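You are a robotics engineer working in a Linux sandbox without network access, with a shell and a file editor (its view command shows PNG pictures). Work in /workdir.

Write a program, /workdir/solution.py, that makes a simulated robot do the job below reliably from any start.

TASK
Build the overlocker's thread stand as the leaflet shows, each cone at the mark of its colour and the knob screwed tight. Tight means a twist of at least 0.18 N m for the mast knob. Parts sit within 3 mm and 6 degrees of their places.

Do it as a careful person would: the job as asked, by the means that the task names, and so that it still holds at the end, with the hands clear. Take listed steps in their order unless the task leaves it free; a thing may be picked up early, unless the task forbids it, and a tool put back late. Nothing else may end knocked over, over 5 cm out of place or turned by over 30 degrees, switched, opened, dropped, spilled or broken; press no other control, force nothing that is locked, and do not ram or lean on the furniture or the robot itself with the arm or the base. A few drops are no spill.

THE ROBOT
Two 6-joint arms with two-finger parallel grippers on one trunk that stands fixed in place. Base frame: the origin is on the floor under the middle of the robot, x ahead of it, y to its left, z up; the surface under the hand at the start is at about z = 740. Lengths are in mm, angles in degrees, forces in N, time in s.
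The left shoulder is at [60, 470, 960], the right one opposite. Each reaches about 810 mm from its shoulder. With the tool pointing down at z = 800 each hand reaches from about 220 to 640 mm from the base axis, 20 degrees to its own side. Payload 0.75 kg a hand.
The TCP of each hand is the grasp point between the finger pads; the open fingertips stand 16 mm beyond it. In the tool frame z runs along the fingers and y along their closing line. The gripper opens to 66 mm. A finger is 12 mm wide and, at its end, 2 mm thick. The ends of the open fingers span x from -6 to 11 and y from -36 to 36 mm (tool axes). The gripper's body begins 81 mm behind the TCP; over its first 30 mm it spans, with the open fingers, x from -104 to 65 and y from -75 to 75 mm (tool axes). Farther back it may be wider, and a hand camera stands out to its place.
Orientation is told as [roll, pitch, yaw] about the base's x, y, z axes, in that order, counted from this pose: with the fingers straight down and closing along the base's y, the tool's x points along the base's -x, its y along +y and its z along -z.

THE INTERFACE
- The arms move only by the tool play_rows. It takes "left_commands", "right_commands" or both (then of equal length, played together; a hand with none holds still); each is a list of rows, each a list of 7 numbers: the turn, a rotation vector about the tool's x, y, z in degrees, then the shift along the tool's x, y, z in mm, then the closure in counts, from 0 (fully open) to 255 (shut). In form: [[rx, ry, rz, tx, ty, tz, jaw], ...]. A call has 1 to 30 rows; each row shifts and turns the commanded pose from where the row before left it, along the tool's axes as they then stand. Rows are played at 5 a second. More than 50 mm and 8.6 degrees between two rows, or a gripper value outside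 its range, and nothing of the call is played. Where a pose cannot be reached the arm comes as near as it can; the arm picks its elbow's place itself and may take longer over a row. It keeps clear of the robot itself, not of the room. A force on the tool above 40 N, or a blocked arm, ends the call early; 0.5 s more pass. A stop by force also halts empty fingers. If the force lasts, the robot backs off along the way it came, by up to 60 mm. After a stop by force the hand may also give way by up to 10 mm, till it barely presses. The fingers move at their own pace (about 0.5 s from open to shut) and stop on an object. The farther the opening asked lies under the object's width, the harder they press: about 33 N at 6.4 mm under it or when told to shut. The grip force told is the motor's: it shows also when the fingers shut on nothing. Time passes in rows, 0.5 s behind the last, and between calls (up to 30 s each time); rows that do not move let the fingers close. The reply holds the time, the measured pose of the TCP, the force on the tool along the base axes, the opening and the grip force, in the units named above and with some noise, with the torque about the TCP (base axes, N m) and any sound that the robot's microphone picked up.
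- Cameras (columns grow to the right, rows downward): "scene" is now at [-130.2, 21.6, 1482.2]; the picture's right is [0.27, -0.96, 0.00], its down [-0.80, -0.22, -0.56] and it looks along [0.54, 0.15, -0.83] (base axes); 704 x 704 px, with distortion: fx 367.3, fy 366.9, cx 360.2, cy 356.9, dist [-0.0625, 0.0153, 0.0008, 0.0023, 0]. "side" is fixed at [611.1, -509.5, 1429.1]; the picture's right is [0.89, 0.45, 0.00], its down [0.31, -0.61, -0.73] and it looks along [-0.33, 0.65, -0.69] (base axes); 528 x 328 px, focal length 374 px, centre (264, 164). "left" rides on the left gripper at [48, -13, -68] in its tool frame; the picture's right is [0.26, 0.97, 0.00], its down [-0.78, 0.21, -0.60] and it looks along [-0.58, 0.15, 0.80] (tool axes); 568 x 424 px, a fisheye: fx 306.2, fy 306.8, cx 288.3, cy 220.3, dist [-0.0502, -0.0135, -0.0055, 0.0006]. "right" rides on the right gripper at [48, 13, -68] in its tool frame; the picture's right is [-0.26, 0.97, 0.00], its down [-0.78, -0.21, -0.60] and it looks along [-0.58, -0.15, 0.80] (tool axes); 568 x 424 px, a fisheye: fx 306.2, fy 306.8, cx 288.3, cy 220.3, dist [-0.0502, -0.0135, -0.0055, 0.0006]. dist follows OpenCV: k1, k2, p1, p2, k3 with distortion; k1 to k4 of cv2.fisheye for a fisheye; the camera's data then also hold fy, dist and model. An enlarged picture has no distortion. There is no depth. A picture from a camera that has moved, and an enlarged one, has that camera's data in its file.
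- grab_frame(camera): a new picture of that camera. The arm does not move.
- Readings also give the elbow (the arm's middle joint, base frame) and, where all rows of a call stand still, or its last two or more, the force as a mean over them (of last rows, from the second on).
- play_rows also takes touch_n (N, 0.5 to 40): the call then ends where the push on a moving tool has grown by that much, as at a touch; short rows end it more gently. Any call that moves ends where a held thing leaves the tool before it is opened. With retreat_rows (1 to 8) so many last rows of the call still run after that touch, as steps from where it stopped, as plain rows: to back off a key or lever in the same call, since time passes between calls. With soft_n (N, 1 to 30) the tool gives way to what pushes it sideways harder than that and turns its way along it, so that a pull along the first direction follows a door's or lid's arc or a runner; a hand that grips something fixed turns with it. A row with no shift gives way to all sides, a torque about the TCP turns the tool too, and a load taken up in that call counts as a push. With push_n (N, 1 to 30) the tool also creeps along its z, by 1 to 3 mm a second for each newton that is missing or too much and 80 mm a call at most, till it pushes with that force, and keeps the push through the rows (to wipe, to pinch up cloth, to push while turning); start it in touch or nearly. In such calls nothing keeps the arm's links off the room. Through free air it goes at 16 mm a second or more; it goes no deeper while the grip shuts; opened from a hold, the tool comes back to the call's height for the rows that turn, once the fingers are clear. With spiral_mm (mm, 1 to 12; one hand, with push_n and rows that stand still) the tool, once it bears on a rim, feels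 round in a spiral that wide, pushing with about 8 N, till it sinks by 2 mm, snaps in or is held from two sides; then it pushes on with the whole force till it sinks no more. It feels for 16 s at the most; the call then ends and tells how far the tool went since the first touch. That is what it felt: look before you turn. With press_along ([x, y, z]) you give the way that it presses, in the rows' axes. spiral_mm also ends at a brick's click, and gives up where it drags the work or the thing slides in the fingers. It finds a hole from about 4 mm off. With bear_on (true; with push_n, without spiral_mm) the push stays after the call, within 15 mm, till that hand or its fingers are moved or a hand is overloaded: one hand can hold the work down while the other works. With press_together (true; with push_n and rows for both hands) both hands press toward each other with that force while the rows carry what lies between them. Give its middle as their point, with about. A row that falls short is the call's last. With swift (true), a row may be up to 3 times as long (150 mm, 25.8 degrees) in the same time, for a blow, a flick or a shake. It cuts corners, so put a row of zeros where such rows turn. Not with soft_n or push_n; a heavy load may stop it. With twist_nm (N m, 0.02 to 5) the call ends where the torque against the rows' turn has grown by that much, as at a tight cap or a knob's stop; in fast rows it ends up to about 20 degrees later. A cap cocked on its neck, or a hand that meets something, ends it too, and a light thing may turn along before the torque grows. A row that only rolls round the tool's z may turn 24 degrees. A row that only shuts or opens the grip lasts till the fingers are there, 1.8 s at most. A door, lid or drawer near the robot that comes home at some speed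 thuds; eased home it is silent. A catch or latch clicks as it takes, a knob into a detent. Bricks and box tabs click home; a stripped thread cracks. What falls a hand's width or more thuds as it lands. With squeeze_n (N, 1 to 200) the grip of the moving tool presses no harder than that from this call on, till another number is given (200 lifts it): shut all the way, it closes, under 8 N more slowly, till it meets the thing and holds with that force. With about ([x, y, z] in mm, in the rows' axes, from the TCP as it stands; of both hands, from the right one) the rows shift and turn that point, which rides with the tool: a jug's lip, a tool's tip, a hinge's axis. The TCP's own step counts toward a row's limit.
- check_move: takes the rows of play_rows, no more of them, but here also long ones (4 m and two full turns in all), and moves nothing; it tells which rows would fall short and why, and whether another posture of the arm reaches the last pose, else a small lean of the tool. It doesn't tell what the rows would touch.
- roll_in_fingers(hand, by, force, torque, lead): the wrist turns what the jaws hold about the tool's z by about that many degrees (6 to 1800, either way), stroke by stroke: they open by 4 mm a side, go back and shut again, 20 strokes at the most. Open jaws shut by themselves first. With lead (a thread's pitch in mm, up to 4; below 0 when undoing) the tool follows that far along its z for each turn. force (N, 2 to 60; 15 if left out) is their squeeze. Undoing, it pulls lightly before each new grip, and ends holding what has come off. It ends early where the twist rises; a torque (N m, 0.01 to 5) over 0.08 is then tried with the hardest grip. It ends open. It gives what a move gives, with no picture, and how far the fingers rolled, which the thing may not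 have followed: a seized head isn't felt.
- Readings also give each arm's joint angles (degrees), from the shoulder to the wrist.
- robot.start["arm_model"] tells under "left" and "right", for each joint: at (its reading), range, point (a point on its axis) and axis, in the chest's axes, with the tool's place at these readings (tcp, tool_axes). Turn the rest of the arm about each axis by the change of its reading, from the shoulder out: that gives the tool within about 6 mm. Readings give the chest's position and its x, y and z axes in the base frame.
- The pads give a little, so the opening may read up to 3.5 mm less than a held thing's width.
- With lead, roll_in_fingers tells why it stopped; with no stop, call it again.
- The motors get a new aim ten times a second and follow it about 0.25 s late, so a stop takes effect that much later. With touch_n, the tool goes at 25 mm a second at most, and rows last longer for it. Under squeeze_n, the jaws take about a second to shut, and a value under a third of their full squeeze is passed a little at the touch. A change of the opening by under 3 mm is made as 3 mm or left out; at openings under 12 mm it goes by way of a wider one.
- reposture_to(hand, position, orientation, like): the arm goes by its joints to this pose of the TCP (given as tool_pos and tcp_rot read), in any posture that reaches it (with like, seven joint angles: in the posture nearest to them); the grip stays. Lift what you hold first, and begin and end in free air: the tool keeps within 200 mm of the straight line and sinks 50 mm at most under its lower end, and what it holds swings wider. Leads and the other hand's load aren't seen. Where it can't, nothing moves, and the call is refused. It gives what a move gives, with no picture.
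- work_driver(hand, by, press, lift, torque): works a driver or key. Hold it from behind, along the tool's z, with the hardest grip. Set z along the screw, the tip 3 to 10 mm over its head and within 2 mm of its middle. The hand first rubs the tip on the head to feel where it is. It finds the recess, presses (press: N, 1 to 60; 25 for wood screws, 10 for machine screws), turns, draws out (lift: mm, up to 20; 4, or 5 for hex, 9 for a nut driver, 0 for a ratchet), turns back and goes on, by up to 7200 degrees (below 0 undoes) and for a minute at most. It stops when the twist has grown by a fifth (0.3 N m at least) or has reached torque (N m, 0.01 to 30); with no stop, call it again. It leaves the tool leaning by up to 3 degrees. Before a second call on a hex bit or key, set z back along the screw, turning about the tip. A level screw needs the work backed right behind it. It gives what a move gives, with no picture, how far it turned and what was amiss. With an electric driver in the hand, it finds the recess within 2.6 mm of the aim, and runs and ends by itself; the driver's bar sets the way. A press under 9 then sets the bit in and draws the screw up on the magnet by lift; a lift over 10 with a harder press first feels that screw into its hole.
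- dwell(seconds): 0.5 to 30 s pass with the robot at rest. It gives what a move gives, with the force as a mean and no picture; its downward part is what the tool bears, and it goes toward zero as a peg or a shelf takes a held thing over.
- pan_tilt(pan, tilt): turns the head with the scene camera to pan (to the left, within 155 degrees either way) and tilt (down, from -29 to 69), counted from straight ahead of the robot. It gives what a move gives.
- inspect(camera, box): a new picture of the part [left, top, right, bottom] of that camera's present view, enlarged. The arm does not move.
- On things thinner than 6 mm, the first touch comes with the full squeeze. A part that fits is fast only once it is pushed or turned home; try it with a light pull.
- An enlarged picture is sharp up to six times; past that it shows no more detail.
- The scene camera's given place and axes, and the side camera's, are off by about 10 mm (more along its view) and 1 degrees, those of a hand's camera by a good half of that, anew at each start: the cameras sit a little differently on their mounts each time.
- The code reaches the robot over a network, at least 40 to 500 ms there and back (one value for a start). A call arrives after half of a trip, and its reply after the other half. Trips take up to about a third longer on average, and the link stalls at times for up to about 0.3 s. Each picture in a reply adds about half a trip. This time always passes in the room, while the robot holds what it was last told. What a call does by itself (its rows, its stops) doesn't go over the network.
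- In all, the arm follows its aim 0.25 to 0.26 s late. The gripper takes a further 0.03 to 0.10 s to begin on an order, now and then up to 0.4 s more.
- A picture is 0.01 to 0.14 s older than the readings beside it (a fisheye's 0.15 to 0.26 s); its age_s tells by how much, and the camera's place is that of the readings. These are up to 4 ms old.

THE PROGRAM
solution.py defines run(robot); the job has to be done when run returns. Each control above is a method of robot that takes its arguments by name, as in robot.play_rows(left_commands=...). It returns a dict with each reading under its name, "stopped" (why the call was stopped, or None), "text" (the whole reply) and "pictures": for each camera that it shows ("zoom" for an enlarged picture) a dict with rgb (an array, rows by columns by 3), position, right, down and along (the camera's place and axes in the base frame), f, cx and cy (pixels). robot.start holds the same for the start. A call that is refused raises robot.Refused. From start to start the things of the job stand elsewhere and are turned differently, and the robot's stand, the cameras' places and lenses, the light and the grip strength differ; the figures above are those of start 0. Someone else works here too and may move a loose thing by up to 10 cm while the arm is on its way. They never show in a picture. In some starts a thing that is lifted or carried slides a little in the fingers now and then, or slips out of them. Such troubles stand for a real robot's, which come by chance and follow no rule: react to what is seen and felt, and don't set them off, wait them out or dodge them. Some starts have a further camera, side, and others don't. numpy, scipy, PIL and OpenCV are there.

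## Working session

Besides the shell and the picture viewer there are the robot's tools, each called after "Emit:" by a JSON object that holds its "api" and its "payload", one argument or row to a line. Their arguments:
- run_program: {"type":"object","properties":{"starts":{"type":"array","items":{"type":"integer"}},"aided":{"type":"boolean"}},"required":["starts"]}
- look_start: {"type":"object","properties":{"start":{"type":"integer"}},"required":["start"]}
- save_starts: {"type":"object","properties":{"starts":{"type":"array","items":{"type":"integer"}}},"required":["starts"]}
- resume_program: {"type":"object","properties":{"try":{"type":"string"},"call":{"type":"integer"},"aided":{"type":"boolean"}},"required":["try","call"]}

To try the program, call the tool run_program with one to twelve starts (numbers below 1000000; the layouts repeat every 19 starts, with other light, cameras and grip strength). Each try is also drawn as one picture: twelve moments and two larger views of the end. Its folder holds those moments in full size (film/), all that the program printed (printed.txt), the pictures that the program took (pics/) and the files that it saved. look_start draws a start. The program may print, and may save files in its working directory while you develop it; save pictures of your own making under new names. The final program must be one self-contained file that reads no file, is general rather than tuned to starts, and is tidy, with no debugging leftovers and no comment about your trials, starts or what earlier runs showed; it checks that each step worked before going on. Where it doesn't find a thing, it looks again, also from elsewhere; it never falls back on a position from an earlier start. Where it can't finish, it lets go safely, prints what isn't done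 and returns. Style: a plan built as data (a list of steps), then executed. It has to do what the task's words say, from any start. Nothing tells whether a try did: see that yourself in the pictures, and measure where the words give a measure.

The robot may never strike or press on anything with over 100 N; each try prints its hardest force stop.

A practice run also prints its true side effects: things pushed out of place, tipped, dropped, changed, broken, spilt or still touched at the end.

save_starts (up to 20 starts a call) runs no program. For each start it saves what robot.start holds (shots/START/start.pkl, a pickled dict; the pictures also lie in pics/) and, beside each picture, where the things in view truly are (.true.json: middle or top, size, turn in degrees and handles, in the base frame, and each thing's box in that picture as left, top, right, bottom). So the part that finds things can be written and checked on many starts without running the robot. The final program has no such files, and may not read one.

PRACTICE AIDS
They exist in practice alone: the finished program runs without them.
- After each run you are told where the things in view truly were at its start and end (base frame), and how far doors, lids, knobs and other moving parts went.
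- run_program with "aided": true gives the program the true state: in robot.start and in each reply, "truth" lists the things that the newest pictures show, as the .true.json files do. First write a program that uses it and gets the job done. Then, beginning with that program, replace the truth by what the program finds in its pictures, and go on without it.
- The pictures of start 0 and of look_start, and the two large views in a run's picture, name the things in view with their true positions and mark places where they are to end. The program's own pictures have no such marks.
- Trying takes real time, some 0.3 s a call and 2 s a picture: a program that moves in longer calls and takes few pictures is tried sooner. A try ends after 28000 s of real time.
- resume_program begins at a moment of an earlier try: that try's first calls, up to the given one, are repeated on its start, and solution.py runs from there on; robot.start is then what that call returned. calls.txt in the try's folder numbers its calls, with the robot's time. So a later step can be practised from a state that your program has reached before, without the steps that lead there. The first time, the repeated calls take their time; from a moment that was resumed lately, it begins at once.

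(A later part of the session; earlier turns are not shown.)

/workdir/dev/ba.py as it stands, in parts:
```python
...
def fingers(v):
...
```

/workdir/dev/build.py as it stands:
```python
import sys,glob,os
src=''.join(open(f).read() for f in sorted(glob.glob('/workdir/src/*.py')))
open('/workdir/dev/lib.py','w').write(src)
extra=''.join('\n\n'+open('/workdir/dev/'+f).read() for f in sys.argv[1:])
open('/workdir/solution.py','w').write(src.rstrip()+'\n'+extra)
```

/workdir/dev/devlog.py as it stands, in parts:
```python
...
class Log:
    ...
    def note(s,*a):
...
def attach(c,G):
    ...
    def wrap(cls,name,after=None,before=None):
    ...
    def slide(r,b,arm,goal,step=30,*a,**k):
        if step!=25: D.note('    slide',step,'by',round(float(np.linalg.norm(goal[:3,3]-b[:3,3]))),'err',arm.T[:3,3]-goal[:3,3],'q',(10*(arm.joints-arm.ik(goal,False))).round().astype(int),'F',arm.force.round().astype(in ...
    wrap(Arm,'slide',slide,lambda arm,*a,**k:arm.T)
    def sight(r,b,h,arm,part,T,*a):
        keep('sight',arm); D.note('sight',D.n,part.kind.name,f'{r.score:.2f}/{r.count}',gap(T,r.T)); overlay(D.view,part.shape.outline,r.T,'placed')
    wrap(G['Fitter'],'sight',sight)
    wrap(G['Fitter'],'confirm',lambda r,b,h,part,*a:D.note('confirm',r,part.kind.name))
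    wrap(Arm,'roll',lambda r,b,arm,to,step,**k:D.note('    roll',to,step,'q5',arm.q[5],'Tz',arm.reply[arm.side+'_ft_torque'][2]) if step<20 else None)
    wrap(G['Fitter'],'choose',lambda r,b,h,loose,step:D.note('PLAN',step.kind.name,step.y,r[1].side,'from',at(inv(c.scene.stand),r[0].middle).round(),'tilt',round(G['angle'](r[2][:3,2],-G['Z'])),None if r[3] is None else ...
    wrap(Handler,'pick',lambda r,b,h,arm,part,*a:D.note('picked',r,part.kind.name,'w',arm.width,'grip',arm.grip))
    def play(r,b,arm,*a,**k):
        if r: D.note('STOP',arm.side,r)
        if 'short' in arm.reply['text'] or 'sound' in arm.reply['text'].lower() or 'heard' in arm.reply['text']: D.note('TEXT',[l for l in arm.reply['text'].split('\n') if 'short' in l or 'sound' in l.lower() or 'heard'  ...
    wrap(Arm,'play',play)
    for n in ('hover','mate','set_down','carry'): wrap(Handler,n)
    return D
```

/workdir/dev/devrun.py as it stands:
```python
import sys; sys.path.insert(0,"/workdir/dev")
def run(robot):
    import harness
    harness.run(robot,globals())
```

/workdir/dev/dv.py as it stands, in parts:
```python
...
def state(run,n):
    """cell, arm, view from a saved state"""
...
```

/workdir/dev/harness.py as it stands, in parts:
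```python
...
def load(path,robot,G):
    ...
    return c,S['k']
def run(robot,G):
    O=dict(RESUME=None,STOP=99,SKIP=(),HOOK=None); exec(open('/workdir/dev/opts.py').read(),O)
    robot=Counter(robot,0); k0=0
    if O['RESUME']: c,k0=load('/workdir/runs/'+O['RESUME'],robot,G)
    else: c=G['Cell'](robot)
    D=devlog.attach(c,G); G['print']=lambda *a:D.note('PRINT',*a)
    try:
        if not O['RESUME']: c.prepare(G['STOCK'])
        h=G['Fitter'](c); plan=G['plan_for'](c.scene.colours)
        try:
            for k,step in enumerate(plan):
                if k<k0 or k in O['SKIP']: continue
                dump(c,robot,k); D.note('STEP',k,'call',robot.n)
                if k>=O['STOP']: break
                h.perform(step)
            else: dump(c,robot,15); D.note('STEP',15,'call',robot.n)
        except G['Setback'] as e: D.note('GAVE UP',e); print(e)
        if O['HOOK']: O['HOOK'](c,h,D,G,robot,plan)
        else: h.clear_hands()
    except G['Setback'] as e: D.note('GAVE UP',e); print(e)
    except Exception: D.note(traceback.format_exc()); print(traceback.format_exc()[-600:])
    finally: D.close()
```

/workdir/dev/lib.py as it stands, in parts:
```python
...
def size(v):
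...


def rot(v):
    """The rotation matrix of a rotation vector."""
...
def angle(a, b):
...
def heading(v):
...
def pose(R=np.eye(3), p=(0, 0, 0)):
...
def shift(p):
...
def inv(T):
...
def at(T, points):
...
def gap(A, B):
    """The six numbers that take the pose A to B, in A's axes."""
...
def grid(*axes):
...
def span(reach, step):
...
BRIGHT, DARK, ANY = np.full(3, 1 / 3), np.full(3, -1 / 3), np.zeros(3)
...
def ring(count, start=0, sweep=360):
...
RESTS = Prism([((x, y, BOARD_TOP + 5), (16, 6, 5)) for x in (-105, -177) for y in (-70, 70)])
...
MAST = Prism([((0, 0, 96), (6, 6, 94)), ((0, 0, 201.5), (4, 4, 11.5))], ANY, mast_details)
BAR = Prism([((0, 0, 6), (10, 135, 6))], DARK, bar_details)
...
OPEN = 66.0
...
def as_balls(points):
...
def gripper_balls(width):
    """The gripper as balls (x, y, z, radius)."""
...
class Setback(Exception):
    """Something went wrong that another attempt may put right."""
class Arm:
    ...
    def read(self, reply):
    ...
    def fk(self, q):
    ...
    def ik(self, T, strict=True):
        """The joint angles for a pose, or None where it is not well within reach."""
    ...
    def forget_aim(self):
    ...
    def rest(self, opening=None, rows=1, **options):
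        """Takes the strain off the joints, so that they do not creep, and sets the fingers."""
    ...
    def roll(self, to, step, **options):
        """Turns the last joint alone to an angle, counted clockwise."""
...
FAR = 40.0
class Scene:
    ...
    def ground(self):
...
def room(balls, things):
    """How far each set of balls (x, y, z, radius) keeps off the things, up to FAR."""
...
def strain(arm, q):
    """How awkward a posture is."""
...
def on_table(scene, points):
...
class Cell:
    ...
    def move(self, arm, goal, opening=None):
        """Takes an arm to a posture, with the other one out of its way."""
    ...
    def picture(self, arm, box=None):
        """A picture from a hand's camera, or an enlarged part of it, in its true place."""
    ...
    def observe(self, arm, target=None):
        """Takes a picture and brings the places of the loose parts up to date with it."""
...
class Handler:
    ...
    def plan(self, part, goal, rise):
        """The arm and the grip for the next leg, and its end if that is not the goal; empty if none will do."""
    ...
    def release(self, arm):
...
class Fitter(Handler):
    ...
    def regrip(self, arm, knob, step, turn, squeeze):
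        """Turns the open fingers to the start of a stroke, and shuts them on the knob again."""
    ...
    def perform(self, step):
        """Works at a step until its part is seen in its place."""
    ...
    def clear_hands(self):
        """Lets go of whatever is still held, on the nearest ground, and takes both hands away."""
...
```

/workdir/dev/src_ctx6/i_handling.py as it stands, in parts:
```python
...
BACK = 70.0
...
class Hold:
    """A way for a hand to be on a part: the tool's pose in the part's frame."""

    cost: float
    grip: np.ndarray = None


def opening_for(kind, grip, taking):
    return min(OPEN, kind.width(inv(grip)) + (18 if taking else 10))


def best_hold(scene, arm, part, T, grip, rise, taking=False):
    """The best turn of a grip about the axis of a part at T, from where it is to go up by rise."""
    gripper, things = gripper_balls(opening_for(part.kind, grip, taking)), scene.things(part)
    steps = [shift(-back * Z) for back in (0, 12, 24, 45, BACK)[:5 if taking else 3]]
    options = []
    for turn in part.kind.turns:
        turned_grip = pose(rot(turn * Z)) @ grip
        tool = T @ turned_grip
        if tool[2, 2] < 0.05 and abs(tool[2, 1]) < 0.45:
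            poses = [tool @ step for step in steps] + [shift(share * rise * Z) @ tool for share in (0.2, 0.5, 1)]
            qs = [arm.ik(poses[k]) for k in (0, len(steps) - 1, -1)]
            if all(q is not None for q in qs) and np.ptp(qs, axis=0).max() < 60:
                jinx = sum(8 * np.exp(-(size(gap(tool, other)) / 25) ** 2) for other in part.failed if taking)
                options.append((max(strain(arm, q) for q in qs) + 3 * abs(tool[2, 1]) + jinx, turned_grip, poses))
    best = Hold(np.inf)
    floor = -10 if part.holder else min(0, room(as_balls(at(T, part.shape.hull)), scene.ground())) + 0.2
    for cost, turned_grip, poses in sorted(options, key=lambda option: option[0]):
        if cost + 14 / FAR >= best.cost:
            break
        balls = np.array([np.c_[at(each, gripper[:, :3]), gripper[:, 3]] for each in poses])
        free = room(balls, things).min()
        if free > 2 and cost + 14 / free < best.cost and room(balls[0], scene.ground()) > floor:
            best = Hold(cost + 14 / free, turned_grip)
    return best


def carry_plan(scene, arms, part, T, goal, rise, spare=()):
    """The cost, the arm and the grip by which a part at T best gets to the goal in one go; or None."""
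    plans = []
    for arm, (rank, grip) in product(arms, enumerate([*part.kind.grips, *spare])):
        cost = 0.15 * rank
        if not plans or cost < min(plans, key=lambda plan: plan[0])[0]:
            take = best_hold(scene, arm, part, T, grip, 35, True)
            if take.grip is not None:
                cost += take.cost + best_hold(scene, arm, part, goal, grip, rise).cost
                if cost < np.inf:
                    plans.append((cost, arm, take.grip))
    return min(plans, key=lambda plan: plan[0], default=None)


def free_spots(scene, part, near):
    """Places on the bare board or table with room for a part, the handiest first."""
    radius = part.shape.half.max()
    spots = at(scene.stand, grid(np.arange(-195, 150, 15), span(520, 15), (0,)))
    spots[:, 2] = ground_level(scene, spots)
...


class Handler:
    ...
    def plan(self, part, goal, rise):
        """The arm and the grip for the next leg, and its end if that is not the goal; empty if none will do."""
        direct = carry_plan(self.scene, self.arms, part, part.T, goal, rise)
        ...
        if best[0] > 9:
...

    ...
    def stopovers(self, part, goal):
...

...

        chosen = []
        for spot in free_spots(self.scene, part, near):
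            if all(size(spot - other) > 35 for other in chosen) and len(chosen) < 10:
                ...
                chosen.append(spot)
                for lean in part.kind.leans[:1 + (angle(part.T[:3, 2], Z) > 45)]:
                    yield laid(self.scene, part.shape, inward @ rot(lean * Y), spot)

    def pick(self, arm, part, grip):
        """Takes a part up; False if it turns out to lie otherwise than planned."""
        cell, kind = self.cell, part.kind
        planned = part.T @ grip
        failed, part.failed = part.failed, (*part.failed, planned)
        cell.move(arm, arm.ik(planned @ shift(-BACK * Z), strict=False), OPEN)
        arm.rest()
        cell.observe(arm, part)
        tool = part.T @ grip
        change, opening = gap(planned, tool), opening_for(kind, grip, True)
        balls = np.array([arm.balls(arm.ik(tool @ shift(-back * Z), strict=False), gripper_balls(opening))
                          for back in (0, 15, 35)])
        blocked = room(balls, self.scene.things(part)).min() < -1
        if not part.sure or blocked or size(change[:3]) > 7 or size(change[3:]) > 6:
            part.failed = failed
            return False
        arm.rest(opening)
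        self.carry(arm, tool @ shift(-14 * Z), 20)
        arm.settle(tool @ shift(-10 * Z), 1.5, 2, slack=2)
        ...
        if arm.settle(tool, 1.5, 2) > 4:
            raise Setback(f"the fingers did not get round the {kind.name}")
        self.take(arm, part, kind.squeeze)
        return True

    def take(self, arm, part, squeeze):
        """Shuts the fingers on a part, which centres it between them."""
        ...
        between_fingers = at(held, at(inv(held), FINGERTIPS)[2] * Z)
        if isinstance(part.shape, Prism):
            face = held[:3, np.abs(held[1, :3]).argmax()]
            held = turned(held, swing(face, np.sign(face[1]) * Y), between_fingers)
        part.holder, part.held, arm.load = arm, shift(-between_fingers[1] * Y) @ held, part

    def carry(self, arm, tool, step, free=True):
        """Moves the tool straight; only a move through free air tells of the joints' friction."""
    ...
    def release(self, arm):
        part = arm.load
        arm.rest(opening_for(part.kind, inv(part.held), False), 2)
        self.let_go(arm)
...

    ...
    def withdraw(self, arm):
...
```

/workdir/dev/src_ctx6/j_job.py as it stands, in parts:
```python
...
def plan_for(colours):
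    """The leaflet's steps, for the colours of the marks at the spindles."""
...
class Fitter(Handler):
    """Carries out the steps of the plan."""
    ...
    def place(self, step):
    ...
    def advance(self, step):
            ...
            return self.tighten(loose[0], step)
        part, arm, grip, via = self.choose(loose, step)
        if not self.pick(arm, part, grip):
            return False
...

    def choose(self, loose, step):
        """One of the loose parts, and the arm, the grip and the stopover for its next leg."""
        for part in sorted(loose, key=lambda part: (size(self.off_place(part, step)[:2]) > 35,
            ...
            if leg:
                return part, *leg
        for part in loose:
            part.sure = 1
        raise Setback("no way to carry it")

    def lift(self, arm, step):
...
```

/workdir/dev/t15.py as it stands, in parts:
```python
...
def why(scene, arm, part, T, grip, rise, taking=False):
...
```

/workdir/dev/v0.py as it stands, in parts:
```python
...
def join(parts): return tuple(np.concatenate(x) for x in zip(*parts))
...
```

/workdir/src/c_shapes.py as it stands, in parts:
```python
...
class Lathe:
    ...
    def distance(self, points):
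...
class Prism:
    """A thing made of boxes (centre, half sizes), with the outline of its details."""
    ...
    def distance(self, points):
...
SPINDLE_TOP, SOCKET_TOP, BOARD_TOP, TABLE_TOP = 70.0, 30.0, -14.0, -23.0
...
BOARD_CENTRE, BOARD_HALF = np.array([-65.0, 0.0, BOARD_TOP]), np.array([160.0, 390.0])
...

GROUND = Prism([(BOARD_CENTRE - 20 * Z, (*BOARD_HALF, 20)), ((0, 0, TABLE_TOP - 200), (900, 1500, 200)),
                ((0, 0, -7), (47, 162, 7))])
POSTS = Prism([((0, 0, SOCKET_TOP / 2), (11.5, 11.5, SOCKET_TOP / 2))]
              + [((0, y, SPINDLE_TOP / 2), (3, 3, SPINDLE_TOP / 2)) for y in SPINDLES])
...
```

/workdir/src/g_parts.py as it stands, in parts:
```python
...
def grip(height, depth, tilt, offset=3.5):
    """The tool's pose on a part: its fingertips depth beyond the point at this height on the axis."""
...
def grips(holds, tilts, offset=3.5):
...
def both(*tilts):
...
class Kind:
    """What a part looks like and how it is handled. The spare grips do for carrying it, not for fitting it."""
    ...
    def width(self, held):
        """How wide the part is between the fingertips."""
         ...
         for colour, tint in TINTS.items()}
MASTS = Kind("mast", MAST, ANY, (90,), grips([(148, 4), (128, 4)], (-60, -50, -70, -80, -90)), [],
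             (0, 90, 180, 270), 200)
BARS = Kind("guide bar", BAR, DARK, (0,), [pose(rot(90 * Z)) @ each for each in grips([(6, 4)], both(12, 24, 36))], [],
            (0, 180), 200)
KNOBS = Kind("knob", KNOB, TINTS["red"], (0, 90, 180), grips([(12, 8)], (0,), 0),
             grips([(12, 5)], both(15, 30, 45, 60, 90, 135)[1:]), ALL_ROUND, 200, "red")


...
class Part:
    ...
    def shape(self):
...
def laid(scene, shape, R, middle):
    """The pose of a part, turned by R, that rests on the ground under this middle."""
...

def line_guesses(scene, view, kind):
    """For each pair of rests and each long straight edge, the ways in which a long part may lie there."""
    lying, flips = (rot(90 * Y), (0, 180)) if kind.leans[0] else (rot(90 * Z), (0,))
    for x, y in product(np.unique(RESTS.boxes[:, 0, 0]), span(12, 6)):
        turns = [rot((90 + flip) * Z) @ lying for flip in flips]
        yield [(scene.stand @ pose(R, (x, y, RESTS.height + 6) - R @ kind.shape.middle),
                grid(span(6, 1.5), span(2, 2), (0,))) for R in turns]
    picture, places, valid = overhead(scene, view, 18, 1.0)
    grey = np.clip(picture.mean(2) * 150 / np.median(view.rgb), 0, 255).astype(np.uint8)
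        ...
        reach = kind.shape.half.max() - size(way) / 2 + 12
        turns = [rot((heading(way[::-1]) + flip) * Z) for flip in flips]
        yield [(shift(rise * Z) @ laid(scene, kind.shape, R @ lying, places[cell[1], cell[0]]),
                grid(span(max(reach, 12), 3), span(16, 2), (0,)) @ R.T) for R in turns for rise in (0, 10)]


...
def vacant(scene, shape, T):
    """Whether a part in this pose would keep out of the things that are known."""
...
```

View /workdir/pics/a.png

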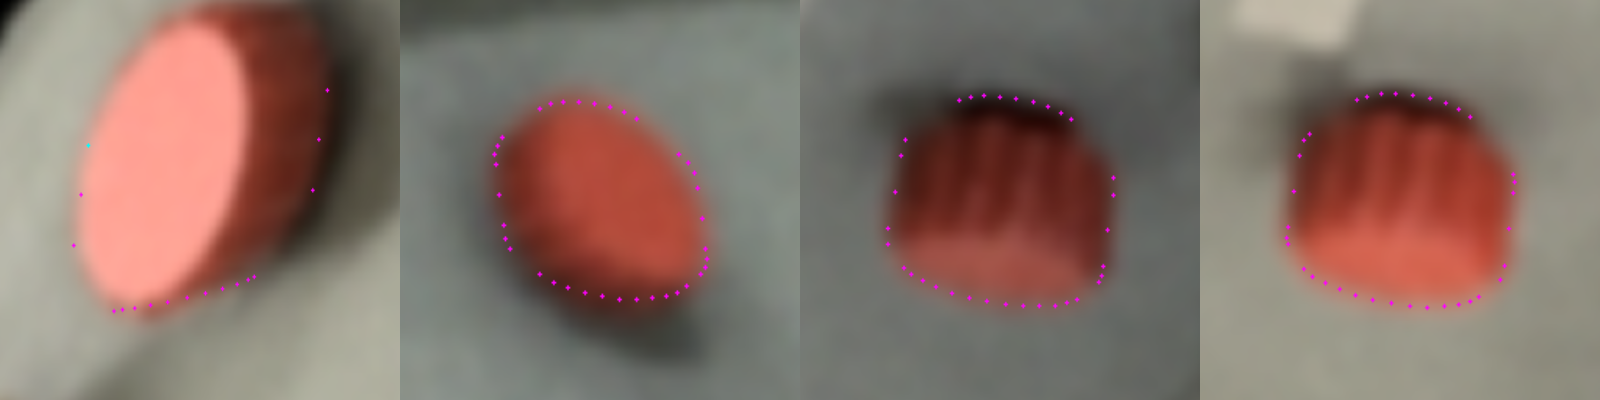

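```bash
cd /workdir; python3 dev/w.py 022_start132 735 800 knob 170 | head -50; grep -n "left the tool" runs/022_start132/texts.txt | cut -c1-400; python3 dev/w.py 022_start147 985 1030 knob 170 | grep -v "  T " | head -30
```

```text
      T mas.knob[409,257,976]/1
745 roll 160.00 15 q5 -159.49 Tz 0.05
      T mas.knob[407,255,975]/0
746 sight 92 knob 0.89/61 [0.2 0.9 -0. -0. -0.2 -0.6]
      T mas.knob[408,255,975]/0
      T mas.knob[397,249,975]/3
759 STOP left stopped in row 20 (left hand): the held thing left the tool; 
759 roll 160.00 15 q5 -116.24 Tz 0.07
      T mas.knob[407,256,975]/0
      T mas.knob[407,254,975]/0
760 sight 93 knob 0.93/60 [-0.6 0.7 -0. 0.4 2. -1.1]
765 slide 30 by 7 err [0.8 -0.4 1. ] q [0 0 -2 0 -1 -3] F [6 -4 4]
      T mas.knob[409,256,975]/1
767 slide 30 by 2 err [-0.3 0.2 -0. ] q [0 -1 2 -1 -2 1] F [3 0 0]
771 STOP left stopped in row 10 (left hand): the torque grew by the amount asked; 
771 roll -90.00 2 q5 147.45 Tz 0.04
773 roll -155.75 2 q5 155.22 Tz -0.11
      T mas.knob[409,254,975]/0
774 slide 30 by 1 err [0.1 0.2 -0. ] q [-1 -1 2 1 -2 -2] F [14 -11 2]
776 slide 8 by 20 err [-1.1 1.3 4.3] q [-1 -10 6 0 -5 -3] F [-2 0 -8]
778 sight 94 guide bar 0.91/86 [0.1 0.8 -3.3 -0.6 -0.2 0.1]
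780 sight 95 knob 0.84/62 [0.4 0.5 0. -0.7 -0.6 1. ]
780 confirm True knob
780 STEP 15 call 495
786 cpu 48.31
387:#479 play_rows [('twist_nm', 0.2)] ['time: 758.8', "left joints allow a turn about the tool's z of: [50.0, -290.0]", 'stopped in row 20 (left hand): the held thing left the tool; the commanded pose is now the measured one']
987 slide 30 by 4 err [-0.7 -0.2 -1.4] q [1 1 2 -2 0 4] F [5 -4 6]
995 STOP left stopped in row 21 (left hand): the held thing left the tool; 
995 roll 160.00 15 q5 -121.21 Tz 0.01
997 sight 103 knob 0.95/62 [-0.4 0.6 0. 0.5 0.1 -3.9]
1001 slide 30 by 9 err [-0.2 -0.9 4.1] q [-2 -2 -5 8 3 -1] F [-4 5 -3]
1002 slide 30 by 4 err [0.8 0.3 4.3] q [-2 -1 -6 3 4 -1] F [-4 4 -2]
1004 slide 30 by 4 err [0.1 -0.2 2.3] q [1 -2 -2 -1 1 0] F [8 -5 6]
1009 STOP left stopped in row 9 (left hand): the torque grew by the amount asked; 
1009 roll -90.00 2 q5 146.74 Tz 0.11
1011 roll -155.04 2 q5 154.33 Tz -0.05
1013 slide 8 by 20 err [0.7 0.5 3.8] q [0 -1 -6 -2 4 -5] F [-9 7 -4]
1016 sight 104 guide bar 0.96/69 [1.2 1. -3.5 -1.3 -0.1 -0.5]
1017 sight 105 knob 0.85/62 [0.5 0.5 -0. -0.5 -0.7 1.4]
1017 confirm True knob
1017 STEP 15 call 605
1023 cpu 64.93
```

```bash
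cd /workdir/dev; cat > opts.py <<'E'
RESUME='022_start132/ck15.pkl'
def HOOK(c,h,D,G,robot,plan):
    import numpy as np
    arm=c.arms[0]; knob=[p for p in c.scene.parts if p.kind is G['KNOBS']][0]; step=plan[14]
    def say(tag):
        c.picture(arm); T={t['name'].split()[-1]:t['yaw'] for t in robot.truth if t['name'].split()[-1] in('knob','bar','mast')}
        print(tag,T,'q5',round(arm.q[5],1),'Tz',arm.reply['left_ft_torque'][2])
    say('start'); h.regrip(arm,knob,step,0,200); say('gripped')
    for t in (0.1,0.18,0.25):
        r=arm.roll(arm.q[5]*arm.sense+30,1,twist_nm=t); say(f'fwd {t} {bool(r)}')
        arm.roll(arm.q[5]*arm.sense-3,1)
    for t in (0.1,0.18,0.25,0.32):
        r=arm.roll(arm.q[5]*arm.sense-25,1,twist_nm=t); say(f'back {t} {bool(r)}')
        if not r: break
        arm.roll(arm.q[5]*arm.sense+3,1)
    h.release(arm)
E
python3 build.py devrun.py; grep "STEP 15" ../runs/022_start132/notes.txt
```

```text
780 STEP 15 call 495
```

Emit:
{"api": "resume_program", "payload": {
  "try": "022_start132",
  "call": 495,
  "aided": true
}}

```text
start 132: the program ran to its end; ended at 828 s after 30 calls; force stops 0; side effects: none; picture: runs/023_start132/film.png
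truly, at the start (base frame, mm): foam pad middle [483.0, 0.0, 753.0], turned -176.0 degrees; centring insert middle [292.0, 40.0, 769.0], turned -90.0 degrees; yellow overlock cone middle [441.0, 462.0, 801.0], turned -95.0 degrees; foam pad middle [439.0, -118.0, 753.0], turned -42.0 degrees; centring insert middle [292.0, -45.0, 769.0], turned -90.0 degrees; green overlock cone middle [271.0, 614.0, 801.0], turned 60.0 degrees; foam pad middle [364.0, 12.0, 753.0], turned 147.0 degrees; centring insert middle [217.0, 40.0, 769.0], turned -90.0 degrees; red overlock cone middle [476.0, 596.0, 801.0], turned 169.0 degrees; foam pad middle [320.0, -122.0, 753.0], turned -47.0 degrees; centring insert middle [217.0, -45.0, 769.0], turned -90.0 degrees; blue overlock cone middle [344.0, 513.0, 801.0], turned 95.0 degrees; square mast middle [302.0, 254.0, 765.0], turned 178.0 degrees; thread guide bar middle [230.0, 255.0, 765.0], turned -90.0 degrees; mast knob middle [247.0, 475.0, 759.0], turned -90.0 degrees; thread stand base middle [407.0, 255.0, 791.0], turned -90.0 degrees
truly, at the end (base frame, mm): foam pad middle [407.0, 303.0, 767.0], turned -61.0 degrees; centring insert middle [407.0, 303.0, 792.0], turned -75.0 degrees; yellow overlock cone middle [406.0, 378.0, 824.0], turned -139.0 degrees; foam pad middle [407.0, 132.0, 767.0], turned -101.0 degrees; centring insert middle [407.0, 132.0, 792.0], turned -74.0 degrees; green overlock cone middle [408.0, 302.0, 824.0], turned -30.0 degrees; foam pad middle [407.0, 378.0, 767.0], turned 43.0 degrees; centring insert middle [407.0, 378.0, 792.0], turned -105.0 degrees; red overlock cone middle [408.0, 208.0, 824.0], turned 125.0 degrees; foam pad middle [407.0, 207.0, 767.0], turned 95.0 degrees; centring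 insert middle [407.0, 208.0, 792.0], turned 31.0 degrees; blue overlock cone middle [407.0, 132.0, 824.0], turned 21.0 degrees; square mast middle [407.0, 255.0, 869.0], turned 4.0 degrees; thread guide bar middle [407.0, 255.0, 959.0], turned -92.0 degrees; mast knob middle [407.0, 255.0, 975.0], turned 134.0 degrees; thread stand base middle [407.0, 255.0, 791.0], turned -90.0 degrees
truly, parts that move: white sample box left lid wing turns from 90 (shut) to 0 (open) degrees: 0 at the start, 0 to 0 on the way, 0 at the end
start {'mast': 2.0, 'bar': -93.0, 'knob': 112.0} q5 154.6 Tz 0.01
gripped {'mast': 2.0, 'bar': -93.0, 'knob': 112.0} q5 0.8 Tz 0.05
fwd 0.1 True {'mast': -4.0, 'bar': -100.0, 'knob': 105.0} q5 -5.8 Tz 0.09
fwd 0.18 True {'mast': -4.0, 'bar': -100.0, 'knob': 104.0} q5 -6.2 Tz 0.1
fwd 0.25 True {'mast': -5.0, 'bar': -100.0, 'knob': 104.0} q5 -6.9 Tz 0.11
back 0.1 True {'mast': 4.0, 'bar': -92.0, 'knob': 112.0} q5 2.4 Tz -0.03
back 0.18 True {'mast': 4.0, 'bar': -91.0, 'knob': 113.0} q5 8.4 Tz -0.1
back 0.25 True {'mast': 4.0, 'bar': -91.0, 'knob': 114.0} q5 10.0 Tz -0.09
back 0.32 False {'mast': 4.0, 'bar': -91.0, 'knob': 134.0} q5 32.0 Tz -0.19
```

```bash
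cd /workdir/runs; for f in */notes.txt; do awk -v r=${f%%/*} '/picked True/{t=$1;k=$4" "$5} /left the tool/{print r, $1-t, k, $4,$5,$6,$7}' $f; done | grep -v "knob w" | head -40; ls -d 0* | wc -l
```

```text
007_start1 38 foam pad stopped in row 5
016_start116 18 foam pad stopped in row 4
016_start116 21 foam pad stopped in row 5
016_start123 2 guide bar stopped in row 4
018_start114 17 foam pad stopped in row 4
018_start116 2 foam pad stopped in row 4
018_start116 2 foam pad stopped in row 4
018_start124 16 foam pad stopped in row 3
018_start126 23 foam pad stopped in row 5
018_start126 34 foam pad stopped in row 6
018_start138 3 foam pad stopped in row 4
018_start138 13 foam pad stopped in row 1
018_start139 2 foam pad stopped in row 4
022_start124 5 green cone stopped in row 8
022_start125 3 yellow cone stopped in row 5
022_start125 4 guide bar stopped in row 8
022_start130 4 green cone stopped in row 6
022_start136 4 yellow cone stopped in row 5
022_start136 4 red cone stopped in row 7
67
```

```bash
cd /workdir/dev; python3 - <<'E'
def sub(p,a,b,n=1):
    p='/workdir/src/'+p; s=open(p).read(); assert s.count(a)>=1,(p,a); open(p,'w').write(s.replace(a,b))
sub('g_parts.py','''MASTS = Kind("mast", MAST, ANY, (90,), grips([(148, 4), (128, 4)], (-60, -50, -70, -80, -90)), [],
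             (0, 90, 180, 270), 200)
BARS = Kind("guide bar", BAR, DARK, (0,), [pose(rot(90 * Z)) @ each for each in grips([(6, 4)], both(12, 24, 36))], [],
            (0, 180), 200)
''','''MASTS = Kind("mast", MAST, ANY, (90,), grips([(148, 4), (128, 4)], (-60, -50, -70, -80, -90)),
             grips([(height, 3) for height in (100, 60, 180, 20)], (-90, -65, -115, -40, -140)), (0, 90, 180, 270), 200)
ACROSS = pose(rot(90 * Z))
BARS = Kind("guide bar", BAR, DARK, (0, 90), [ACROSS @ each for each in grips([(6, 4)], both(12, 24, 36))],
            [ACROSS @ shift(out * X) @ each for out in (35, -35, 90, -90, 122, -122)
             for each in grips([(6, 3)], np.sign(out) * np.array([0, -25, -50]))], (0, 180), 200)
''')
sub('g_parts.py','''def line_guesses(scene, view, kind):
    """For each pair of rests and each long straight edge, the ways in which a long part may lie there."""
    lying, flips = (rot(90 * Y), (0, 180)) if kind.leans[0] else (rot(90 * Z), (0,))
    for x, y in product(np.unique(RESTS.boxes[:, 0, 0]), span(12, 6)):
        turns = [rot((90 + flip) * Z) @ lying for flip in flips]
        yield [(scene.stand @ pose(R, (x, y, RESTS.height + 6) - R @ kind.shape.middle),
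                grid(span(6, 1.5), span(2, 2), (0,))) for R in turns]
''','''def along_x(kind):
    """The ways in which a long part can lie along the x axis."""
    if kind is MASTS:
        return [rot(flip * Z) @ rot(90 * Y) for flip in (0, 180)]
    return [rot(90 * Z) @ rot(lean * Y) for lean in kind.leans]


def on_rests(scene, kind):
    """The poses of a long part on the pairs of rests."""
    turns = [rot(90 * Z) @ R for R in along_x(kind)[:1 + (kind is MASTS)]]
    return [scene.stand @ pose(R, (x, 0, RESTS.height + 6) - R @ kind.shape.middle)
            for x in np.unique(RESTS.boxes[:, 0, 0]) for R in turns]


def line_guesses(scene, view, kind):
    """For each pair of rests and each long straight edge, the ways in which a long part may lie there."""
    for T, y in product(on_rests(scene, kind), span(12, 6)):
        yield [(shift(y * Y) @ T, grid(span(6, 1.5), span(2, 2), (0,)))]
''')
sub('g_parts.py','''        turns = [rot((heading(way[::-1]) + flip) * Z) for flip in flips]
        yield [(shift(rise * Z) @ laid(scene, kind.shape, R @ lying, places[cell[1], cell[0]]),
                grid(span(max(reach, 12), 3), span(16, 2), (0,)) @ R.T) for R in turns for rise in (0, 10)]
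''','''        turn = rot(heading(way[::-1]) * Z)
        yield [(shift(rise * Z) @ laid(scene, kind.shape, turn @ R, places[cell[1], cell[0]]),
                grid(span(max(reach, 12), 3), span(16, 2), (0,)) @ turn.T) for R in along_x(kind) for rise in (0, 10)]
''')
sub('i_handling.py','''    """A way for a hand to be on a part: the tool's pose in the part's frame."""

    cost: float
    grip: np.ndarray = None


def opening_for(kind, grip, taking):
    return min(OPEN, kind.width(inv(grip)) + (18 if taking else 10))


def best_hold(scene, arm, part, T, grip, rise, taking=False):
    """The best turn of a grip about the axis of a part at T, from where it is to go up by rise."""
    gripper, things = gripper_balls(opening_for(part.kind, grip, taking)), scene.things(part)
''','''    """A way for a hand to be on a part: the tool's pose in the part's frame, and the opening to get there."""

    cost: float
    grip: np.ndarray = None
    opening: float = OPEN


def opening_for(kind, grip, play=10):
    return min(OPEN, kind.width(inv(grip)) + play)


def best_hold(scene, arm, part, T, grip, rise, taking=False):
    """The best turn of a grip about the axis of a part at T, from where it is to go up by rise."""
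''')
sub('i_handling.py','''    best = Hold(np.inf)
    floor = -10 if part.holder else min(0, room(as_balls(at(T, part.shape.hull)), scene.ground())) + 0.2
    for cost, turned_grip, poses in sorted(options, key=lambda option: option[0]):
        if cost + 14 / FAR >= best.cost:
            break
        balls = np.array([np.c_[at(each, gripper[:, :3]), gripper[:, 3]] for each in poses])
        free = room(balls, things).min()
        if free > 2 and cost + 14 / free < best.cost and room(balls[0], scene.ground()) > floor:
            best = Hold(cost + 14 / free, turned_grip)
    return best
''','''    best, things = Hold(np.inf), scene.things(part)
    floor = -10 if part.holder else min(0, room(as_balls(at(T, part.shape.hull)), scene.ground())) + 0.2
    for play, risk in ((18, 0), (10, 7)) if taking else ((10, 0),):
        opening = opening_for(part.kind, grip, play)
        gripper = gripper_balls(opening)
        for cost, turned_grip, poses in sorted(options, key=lambda option: option[0]):
            if cost + risk + 14 / FAR >= best.cost:
                break
            balls = np.array([np.c_[at(each, gripper[:, :3]), gripper[:, 3]] for each in poses])
            free = room(balls, things).min()
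            if free > 2 and cost + risk + 14 / free < best.cost and room(balls[0], scene.ground()) > floor:
                best = Hold(cost + risk + 14 / free, turned_grip, opening)
    return best
''')
sub('i_handling.py','''    """The cost, the arm and the grip by which''','''    """The cost, the arm and the hold by which''')
sub('i_handling.py','plans.append((cost, arm, take.grip))','plans.append((cost, arm, take))')
sub('i_handling.py','"""The arm and the grip for the next leg,','"""The arm and the hold for the next leg,')
sub('i_handling.py','''        chosen = []
        for spot in free_spots''','''        if isinstance(part.shape, Prism):
            yield from (T for T in on_rests(self.scene, part.kind) if vacant(self.scene, part.shape, T))
        chosen = []
        for spot in free_spots''')
sub('i_handling.py','''                for lean in part.kind.leans[:1 + (angle(part.T[:3, 2], Z) > 45)]:''','''                for lean in part.kind.leans[:1 + (angle(part.T[:3, 2], Z) > 45 and part.kind is not BARS)]:''')
sub('i_handling.py','''    def pick(self, arm, part, grip):
        """Takes a part up; False if it turns out to lie otherwise than planned."""
        cell, kind = self.cell, part.kind
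        planned = part.T @ grip
        failed, part.failed = part.failed, (*part.failed, planned)
''','''    def pick(self, arm, part, hold):
        """Takes a part up; False if it turns out to lie otherwise than planned."""
        cell, kind = self.cell, part.kind
        planned = part.T @ hold.grip
        part.failed += (planned,)
''')
sub('i_handling.py','''        tool = part.T @ grip
        change, opening = gap(planned, tool), opening_for(kind, grip, True)
        balls = np.array([arm.balls(arm.ik(tool @ shift(-back * Z), strict=False), gripper_balls(opening))
                          for back in (0, 15, 35)])
        blocked = room(balls, self.scene.things(part)).min() < -1
        if not part.sure or blocked or size(change[:3]) > 7 or size(change[3:]) > 6:
            part.failed = failed
            return False
        arm.rest(opening)
''','''        tool = part.T @ hold.grip
        change = gap(planned, tool)
        if size(change[:3]) > 7 or size(change[3:]) > 6:
            part.failed = part.failed[:-1]
            return False
        balls = np.array([arm.balls(arm.ik(tool @ shift(-back * Z), strict=False), gripper_balls(hold.opening))
                          for back in (0, 15, 35)])
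        if not part.sure or room(balls, self.scene.things(part)).min() < -1:
            return False
        arm.rest(hold.opening)
''')
sub('i_handling.py','opening_for(part.kind, inv(part.held), False)','opening_for(part.kind, inv(part.held))')
sub('j_job.py','''        part, arm, grip, via = self.choose(loose, step)
        if not self.pick(arm, part, grip):''','''        part, arm, hold, via = self.choose(loose, step)
        if not self.pick(arm, part, hold):''')
sub('j_job.py','and the arm, the grip and the stopover','and the arm, the hold and the stopover')
s=open('devlog.py').read().replace("G['angle'](r[2][:3,2],-G['Z'])),None","G['angle'](r[2].grip[:3,2],-G['Z'])),r[2].grip[:3,3].round(),round(r[2].opening),None"); open('devlog.py','w').write(s)
s=open('t15.py').read().replace("opening_for(part.kind, grip, taking)","opening_for(part.kind, grip, 10)"); open('t15.py','w').write(s)
s=open('harness.py').read()
s=s.replace("O=dict(RESUME=None,STOP=99,SKIP=(),HOOK=None)","O=dict(RESUME=None,STOP=99,SKIP=(),HOOK=None,DROP={},SEED=0)")
s=s.replace("""    try:
        if not O['RESUME']: c.prepare""","""    sabotage(c,D,G,O,robot)
    try:
        if not O['RESUME']: c.prepare""")
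s=s.replace("def run(robot,G):",'''def sabotage(c,D,G,O,robot):
    """lets go of loads in mid-travel, to practise the recovery"""
    left=dict(O['DROP']); rng=np.random.default_rng(O['SEED']+int(abs(c.arms[0].shoulder.sum()+robot.start['left_tool_pos'][0])*100)); F=G['Arm'].follow
    def follow(arm,path,opening=None,learn=True,**k):
        key=arm.load and arm.load.kind.name.split()[-1]
        if key and left.get(key,0)>0 and len(path)>5 and not learn and not k and np.linalg.norm(arm.fk(path[-1])[:3,3]-arm.T[:3,3])>70 and arm.fk(path[-1])[2,3]>arm.T[2,3]+20:
            left[key]-=1; n=int(rng.integers(2,len(path)-1)); F(arm,path[:n],None,False); F(arm,path[n:n+2],min(66,arm.width+14),False); arm.rest(0,3)
            D.note('DROPPED',key,n,'of',len(path),'call',robot.n); arm.forget_aim(); return 'dropped'
        return F(arm,path,opening,learn,**k)
    G['Arm'].follow=follow
def run(robot,G):''')
open('harness.py','w').write(s)
E
python3 build.py devrun.py
cat > t31.py <<'E'
from t15 import *
import time
c,a,v=state('022_start125',88)
p=[p for p in c.scene.parts if p.kind is BARS][0]
plan=plan_for(c.scene.colours); h=Fitter(c)
for dx,dy in ((0,0),(0,28),(10,0),(13,28),(13,-20),(-6,10),(-70,0)):
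    T0=p.T; p.T=shift((dx,dy,0))@T0; t=time.time(); r=h.plan(p,h.place(plan[13]),37)
    print(dx,dy,r and (r[0].side,r[1].cost,r[1].opening,r[1].grip[:3,3].round(),round(angle(r[1].grip[:3,2],-Z)),r[2] is not None and (inv(c.scene.stand)@r[2])[:3,3].round()),round(time.time()-t,1)); p.T=T0
for g in BARS.spare[-6:]: print(g[:3,3],g[:3,2],why(c.scene,c.arms[0],p,p.T,g,35,True))
E
python3 t31.py
```

```text
0 0 ('left', np.float64(8.036420045997826), np.float64(30.0), array([  -0., -131.,   16.]), 25, array([-105.,    0.,   -4.])) 2.7
0 28 ('left', np.float64(9.686744664068891), np.float64(30.0), array([  0., 130.,  17.]), 50, array([-105.,    0.,   -4.])) 2.6
10 0 () 2.3
13 28 () 2.1
13 -20 ('left', np.float64(0.6930485386047556), np.float64(38.0), array([  -0., -131.,   16.]), 25, array([-105.,    0.,   -4.])) 1.6
-6 10 ('left', np.float64(1.4970363211653162), np.float64(38.0), array([  -0., -131.,   16.]), 25, array([-105.,    0.,   -4.])) 1.8
-70 0 ('left', np.float64(1.2882311342136634), np.float64(38.0), array([-0., -6., 17.]), 12, False) 0.2
[  0.  125.5  19. ] [ 0.  0. -1.] ['0: s1.4 ptp15 f-16.1#9 g2.5', '180: s0.1 ptp10 f-14.8#12 g0.4']
[  0.   130.67  16.3 ] [-0.   -0.42 -0.91] ['0: s0.7 ptp13 f-24.1#9 g0.7', '180: s0.1 ptp12 f14.8#12 g-0.0']
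[  0.   134.21  11.68] [-0.   -0.77 -0.64] ['0: s0.6 ptp13 f5.7#9 g-11.8']
[  -0.  -118.5   19. ] [ 0.  0. -1.] ['0: s0.9 ptp10 f-19.6#12 g0.4', '180: s1.2 ptp15 f-11.5#9 g2.5']
[  -0.   -124.32   19.26] [ 0.    0.42 -0.91] ['0: s1.1 ptp12 f12.3#12 g-0.2', '180: s1.4 ptp13 f-26.4#9 g0.7']
[  -0.   -129.71   17.04] [ 0.    0.77 -0.64] ['180: s1.8 ptp13 f3.0#9 g-0.5']
```

```bash
cd /workdir/dev; python3 - <<'E'
def sub(p,a,b,n=1):
    p='/workdir/src/'+p; s=open(p).read(); assert s.count(a)>=1,(p,a); open(p,'w').write(s.replace(a,b))
sub('c_shapes.py','''GROUND = Prism([(BOARD_CENTRE - 20 * Z, (*BOARD_HALF, 20)), ((0, 0, TABLE_TOP - 200), (900, 1500, 200)),
                ((0, 0, -7), (47, 162, 7))])
''','''BASE = Prism([((0, 0, -7), (47, 162, 7))])
GROUND = Prism([(BOARD_CENTRE - 20 * Z, (*BOARD_HALF, 20)), ((0, 0, TABLE_TOP - 200), (900, 1500, 200)), *BASE.boxes])
''')
sub('i_handling.py','''def free_spots(scene, part, near):''','''def ways_out(scene, part):
    """The shifts along the ground that would give a part more room, or tip the bar off its edge; best first."""
    skin, things = as_balls(at(part.T, part.shape.skin)), scene.things(part) + [(BASE, scene.stand)]
    least = min(0, room(skin, things + scene.ground())) - 1
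    tipping = part.T[:3, 2] * (part.kind is BARS)

    def gain(way):
        moved = np.array([skin + np.r_[share * way + Z, 0] for share in (0, 0.3, 0.6, 1)])
        before, after = room(moved[[0, -1], :, None], things).mean(1)
        passable = room(moved, things + scene.ground()).min() > least and on_table(scene, part.middle + way)
        return after - before - size(way) / 30 + min(abs(way @ tipping), 25) if passable else 0

    ways = [(gain(way), way) for length in (12, 25, 40, 60) for way in length * ring(24, -7.5) @ scene.stand[:3, :3].T]
    return [way for gain, way in sorted(ways, key=lambda found: -found[0]) if gain > 0]


def drag_plan(scene, arms, part):
    """The arm, the hold of its shut fingers on top of a part, and the shift by which to drag it; or None."""
    depth = (part.shape.distance(at(inv(part.T), part.middle + np.outer(range(60), Z))) < 0).sum()
    gripper, things = gripper_balls(0), scene.things(part) + scene.ground()
    for way in ways_out(scene, part)[:12]:
        plans = []
        for arm, yaw, tilt in product(arms, range(0, 360, 30), both(20, 40)):
            tool = pose(rot(yaw * Z), part.middle) @ grip(depth + 1, 0, tilt)
            qs = [arm.ik(each) for each in (tool, tool @ shift(-BACK * Z), shift(way - 5 * Z) @ tool)]
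            if all(q is not None for q in qs) and np.ptp(qs, axis=0).max() < 60:
                free = room(np.array([arm.balls(q, gripper) for q in qs]), things).min()
                if free > 3:
                    plans.append((strain(arm, qs[0]) + abs(tilt) / 30 + 14 / free, arm, inv(part.T) @ tool))
        if plans:
            cost, arm, tool = min(plans, key=lambda plan: plan[0])
            return arm, Hold(cost, tool, 0), way
    return None


def free_spots(scene, part, near):''')
sub('i_handling.py','''    def pick(self, arm, part, hold):
        """Takes a part up; False if it turns out to lie otherwise than planned."""
''','''    def reach(self, arm, part, hold):
        """Brings the fingers to their hold on a part; False if it turns out to lie otherwise than planned."""
''')
sub('i_handling.py','''        cell, kind = self.cell, part.kind
        planned = part.T @ hold.grip
        part.failed += (planned,)
        cell.move(arm, arm.ik(planned @ shift(-BACK * Z), strict=False), OPEN)
        arm.rest()
        cell.observe(arm, part)
''','''        planned = part.T @ hold.grip
        part.failed += (planned,)
        self.cell.move(arm, arm.ik(planned @ shift(-BACK * Z), strict=False), OPEN)
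        arm.rest()
        self.cell.observe(arm, part)
''')
sub('i_handling.py','''            raise Setback(f"the fingers did not get round the {kind.name}")
        self.take(arm, part, kind.squeeze)
        return True
''','''            raise Setback(f"the fingers did not get to the {part.kind.name}")
        return True

    def drag(self, part):
        """Drags a part that cannot be taken up towards open ground, under the tips of the shut fingers."""
        plan = drag_plan(self.scene, self.arms, part)
        if not plan:
            part.sure = 1
            raise Setback("there is no way to carry it")
        arm, hold, way = plan
        if self.reach(arm, part, hold):
            pressed = shift(-5.5 * Z) @ part.T @ hold.grip
            part.T, part.sure = shift(way) @ part.T, 1
            self.carry(arm, pressed, 3, free=False)
            self.carry(arm, shift(way) @ pressed, 5, free=False)
            self.withdraw(arm)
''')
sub('j_job.py','''        part, arm, hold, via = self.choose(loose, step)
        if not self.pick(arm, part, hold):
            return False
''','''        leg = self.choose(loose, step)
        if not leg:
            self.drag(min(loose, key=lambda part: len(part.failed)))
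            return False
        part, arm, hold, via = leg
        if not self.reach(arm, part, hold):
            return False
        self.take(arm, part, part.kind.squeeze)
''')
sub('j_job.py','''                return part, *leg
        for part in loose:
            part.sure = 1
        raise Setback("no way to carry it")
''','''                return part, *leg
        return None
''')
sub('j_job.py','and the stopover for its next leg."""','and the stopover for its next leg; or None."""')
s=open('devlog.py').read()
s=s.replace("lambda r,b,h,loose,step:D.note('PLAN',","lambda r,b,h,loose,step:D.note('NO PLAN',(inv(c.scene.stand)@loose[0].T)[:3].T.ravel()) if not r else D.note('PLAN',")
s=s.replace("wrap(Handler,'pick',lambda r,b,h,arm,part,*a:D.note('picked',r,part.kind.name,'w',arm.width,'grip',arm.grip))","wrap(Handler,'reach',lambda r,b,h,arm,part,*a:r or D.note('picked',r,part.kind.name))\n    wrap(Handler,'take',lambda r,b,h,arm,part,*a:D.note('picked',True,part.kind.name,'w',arm.width,'grip',arm.grip))\n    wrap(Handler,'drag',lambda r,b,h,part:D.note('DRAG',part.middle-b),lambda h,part:part.middle)")
open('devlog.py','w').write(s)
E
python3 build.py devrun.py
cat > t31.py <<'E'
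from t15 import *
import time
c,a,v=state('022_start125',88)
p=[p for p in c.scene.parts if p.kind is BARS][0]
plan=plan_for(c.scene.colours); h=Fitter(c); T0=p.T
for dx,dy,side in ((10,0,0),(13,28,0),(13,28,1),(-70,0,1)):
    p.T=shift((dx,dy,0))@T0
    if side: p.T=laid(c.scene,BAR,p.T[:3,:3]@rot(90*Y),p.middle)
    for k in range(3):
        t=time.time(); r=h.plan(p,h.place(plan[13]),37)
        if r: print('  plan',r[1].cost); break
        r=drag_plan(c.scene,c.arms,p); print(dx,dy,side,r and (r[0].side,r[1].cost,(p.T@r[1].grip)[:3,2],r[2]),round(time.time()-t,1))
        if not r or side: break
        p.T=shift(r[2])@p.T
E
python3 t31.py; cat rep.py
```

```text
10 0 0 ('left', np.float64(3.4947307018214753), array([ 0.3 ,  0.17, -0.94]), array([-16.12, -57.79,  -0.05])) 3.2
  plan 0.449866765774923
13 28 0 ('left', np.float64(4.124666582809276), array([ 0.3 ,  0.17, -0.94]), array([-21.52,  12.72,   0.01])) 2.9
  plan 1.458402692539985
13 28 1 ('left', np.float64(2.8741486494951545), array([ 0.3 ,  0.17, -0.94]), array([-24.21,  -6.22,  -0.01])) 1.2
-70 0 1 ('left', np.float64(1.2441006911234451), array([ 0., -0., -1.]), array([-12.72, -21.52,  -0.02])) 0.7
"""short report of runs: python3 rep.py 016"""
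import sys,glob,re
from collections import Counter
for d in sorted(glob.glob(f'/workdir/runs/*_start*')):
    if d.split('/')[-1][:3] not in sys.argv[1:] and d.split('/')[-1] not in sys.argv[1:]: continue
    L=open(d+'/notes.txt').read().split('\n'); step=-1; seen={}
    ts=[int(l.split()[0]) for l in L if ' STEP ' in l]; print('==',d.split('/')[-1],*[b-a for a,b in zip(ts,ts[1:])],[l for l in L if ' cpu ' in l])
    for l in L:
        if ' STEP ' in l: step=l.split()[2]
        if re.search(r'PRINT|LOST|GAVE|Traceback|Error|TEXT|confirm False|picked False|STOP (?!.*torque grew)',l):
            t,m=l.split(' ',1) if l[0].isdigit() else ('',l)
            if 'LOST' in m: m=' '.join(re.findall(r'\w+:LOST',m))
            if 'STOP' in m: m='STOP '+m.split(': ',1)[-1][:28]
            if 'TEXT' in m: m='BODY' if "robot's body" in m else m[:70]
            if 'picked' in m: m=m.split(' w ')[0]
            if 'was stopped' in m and 'way' not in m: continue
            seen.setdefault((step,m.replace('PRINT ','')[:80]),[]).append(t)
    print('   '+' | '.join(f"s{s} t{t[0]}{'x%d'%len(t) if len(t)>1 else ''} {m}" for (s,m),t in seen.items()))
```

```bash
cd /workdir/dev; python3 - <<'E'
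s=open('harness.py').read()
s=s.replace("                h.perform(step)\n","""                try: h.perform(step)
                except G['Setback'] as e:
                    if not O['DROP'] or k>=12: raise
                    D.note('GAVE UP',e); print(k,e); h.clear_hands()
                    lost=[p for p in c.scene.parts if p.kind is step.kind and not p.placed]
                    c.scene.parts.remove(min(lost,key=lambda p:p.sure))
""")
open('harness.py','w').write(s)
s=open('rep.py').read().replace("PRINT|LOST|","PRINT|LOST|DROPPED|DRAG|").replace("            if 'picked' in m","            if 'DROPPED' in m: m=' '.join(m.split()[:2])\n            if 'thud' in m or 'stopped on its way' in m: continue\n            if 'picked' in m")
open('rep.py','w').write(s)
E
echo "DROP={'pad':1,'insert':2,'cone':1,'mast':2,'bar':2,'knob':2}" > opts.py; python3 build.py devrun.py
```

```text
(no output)
```

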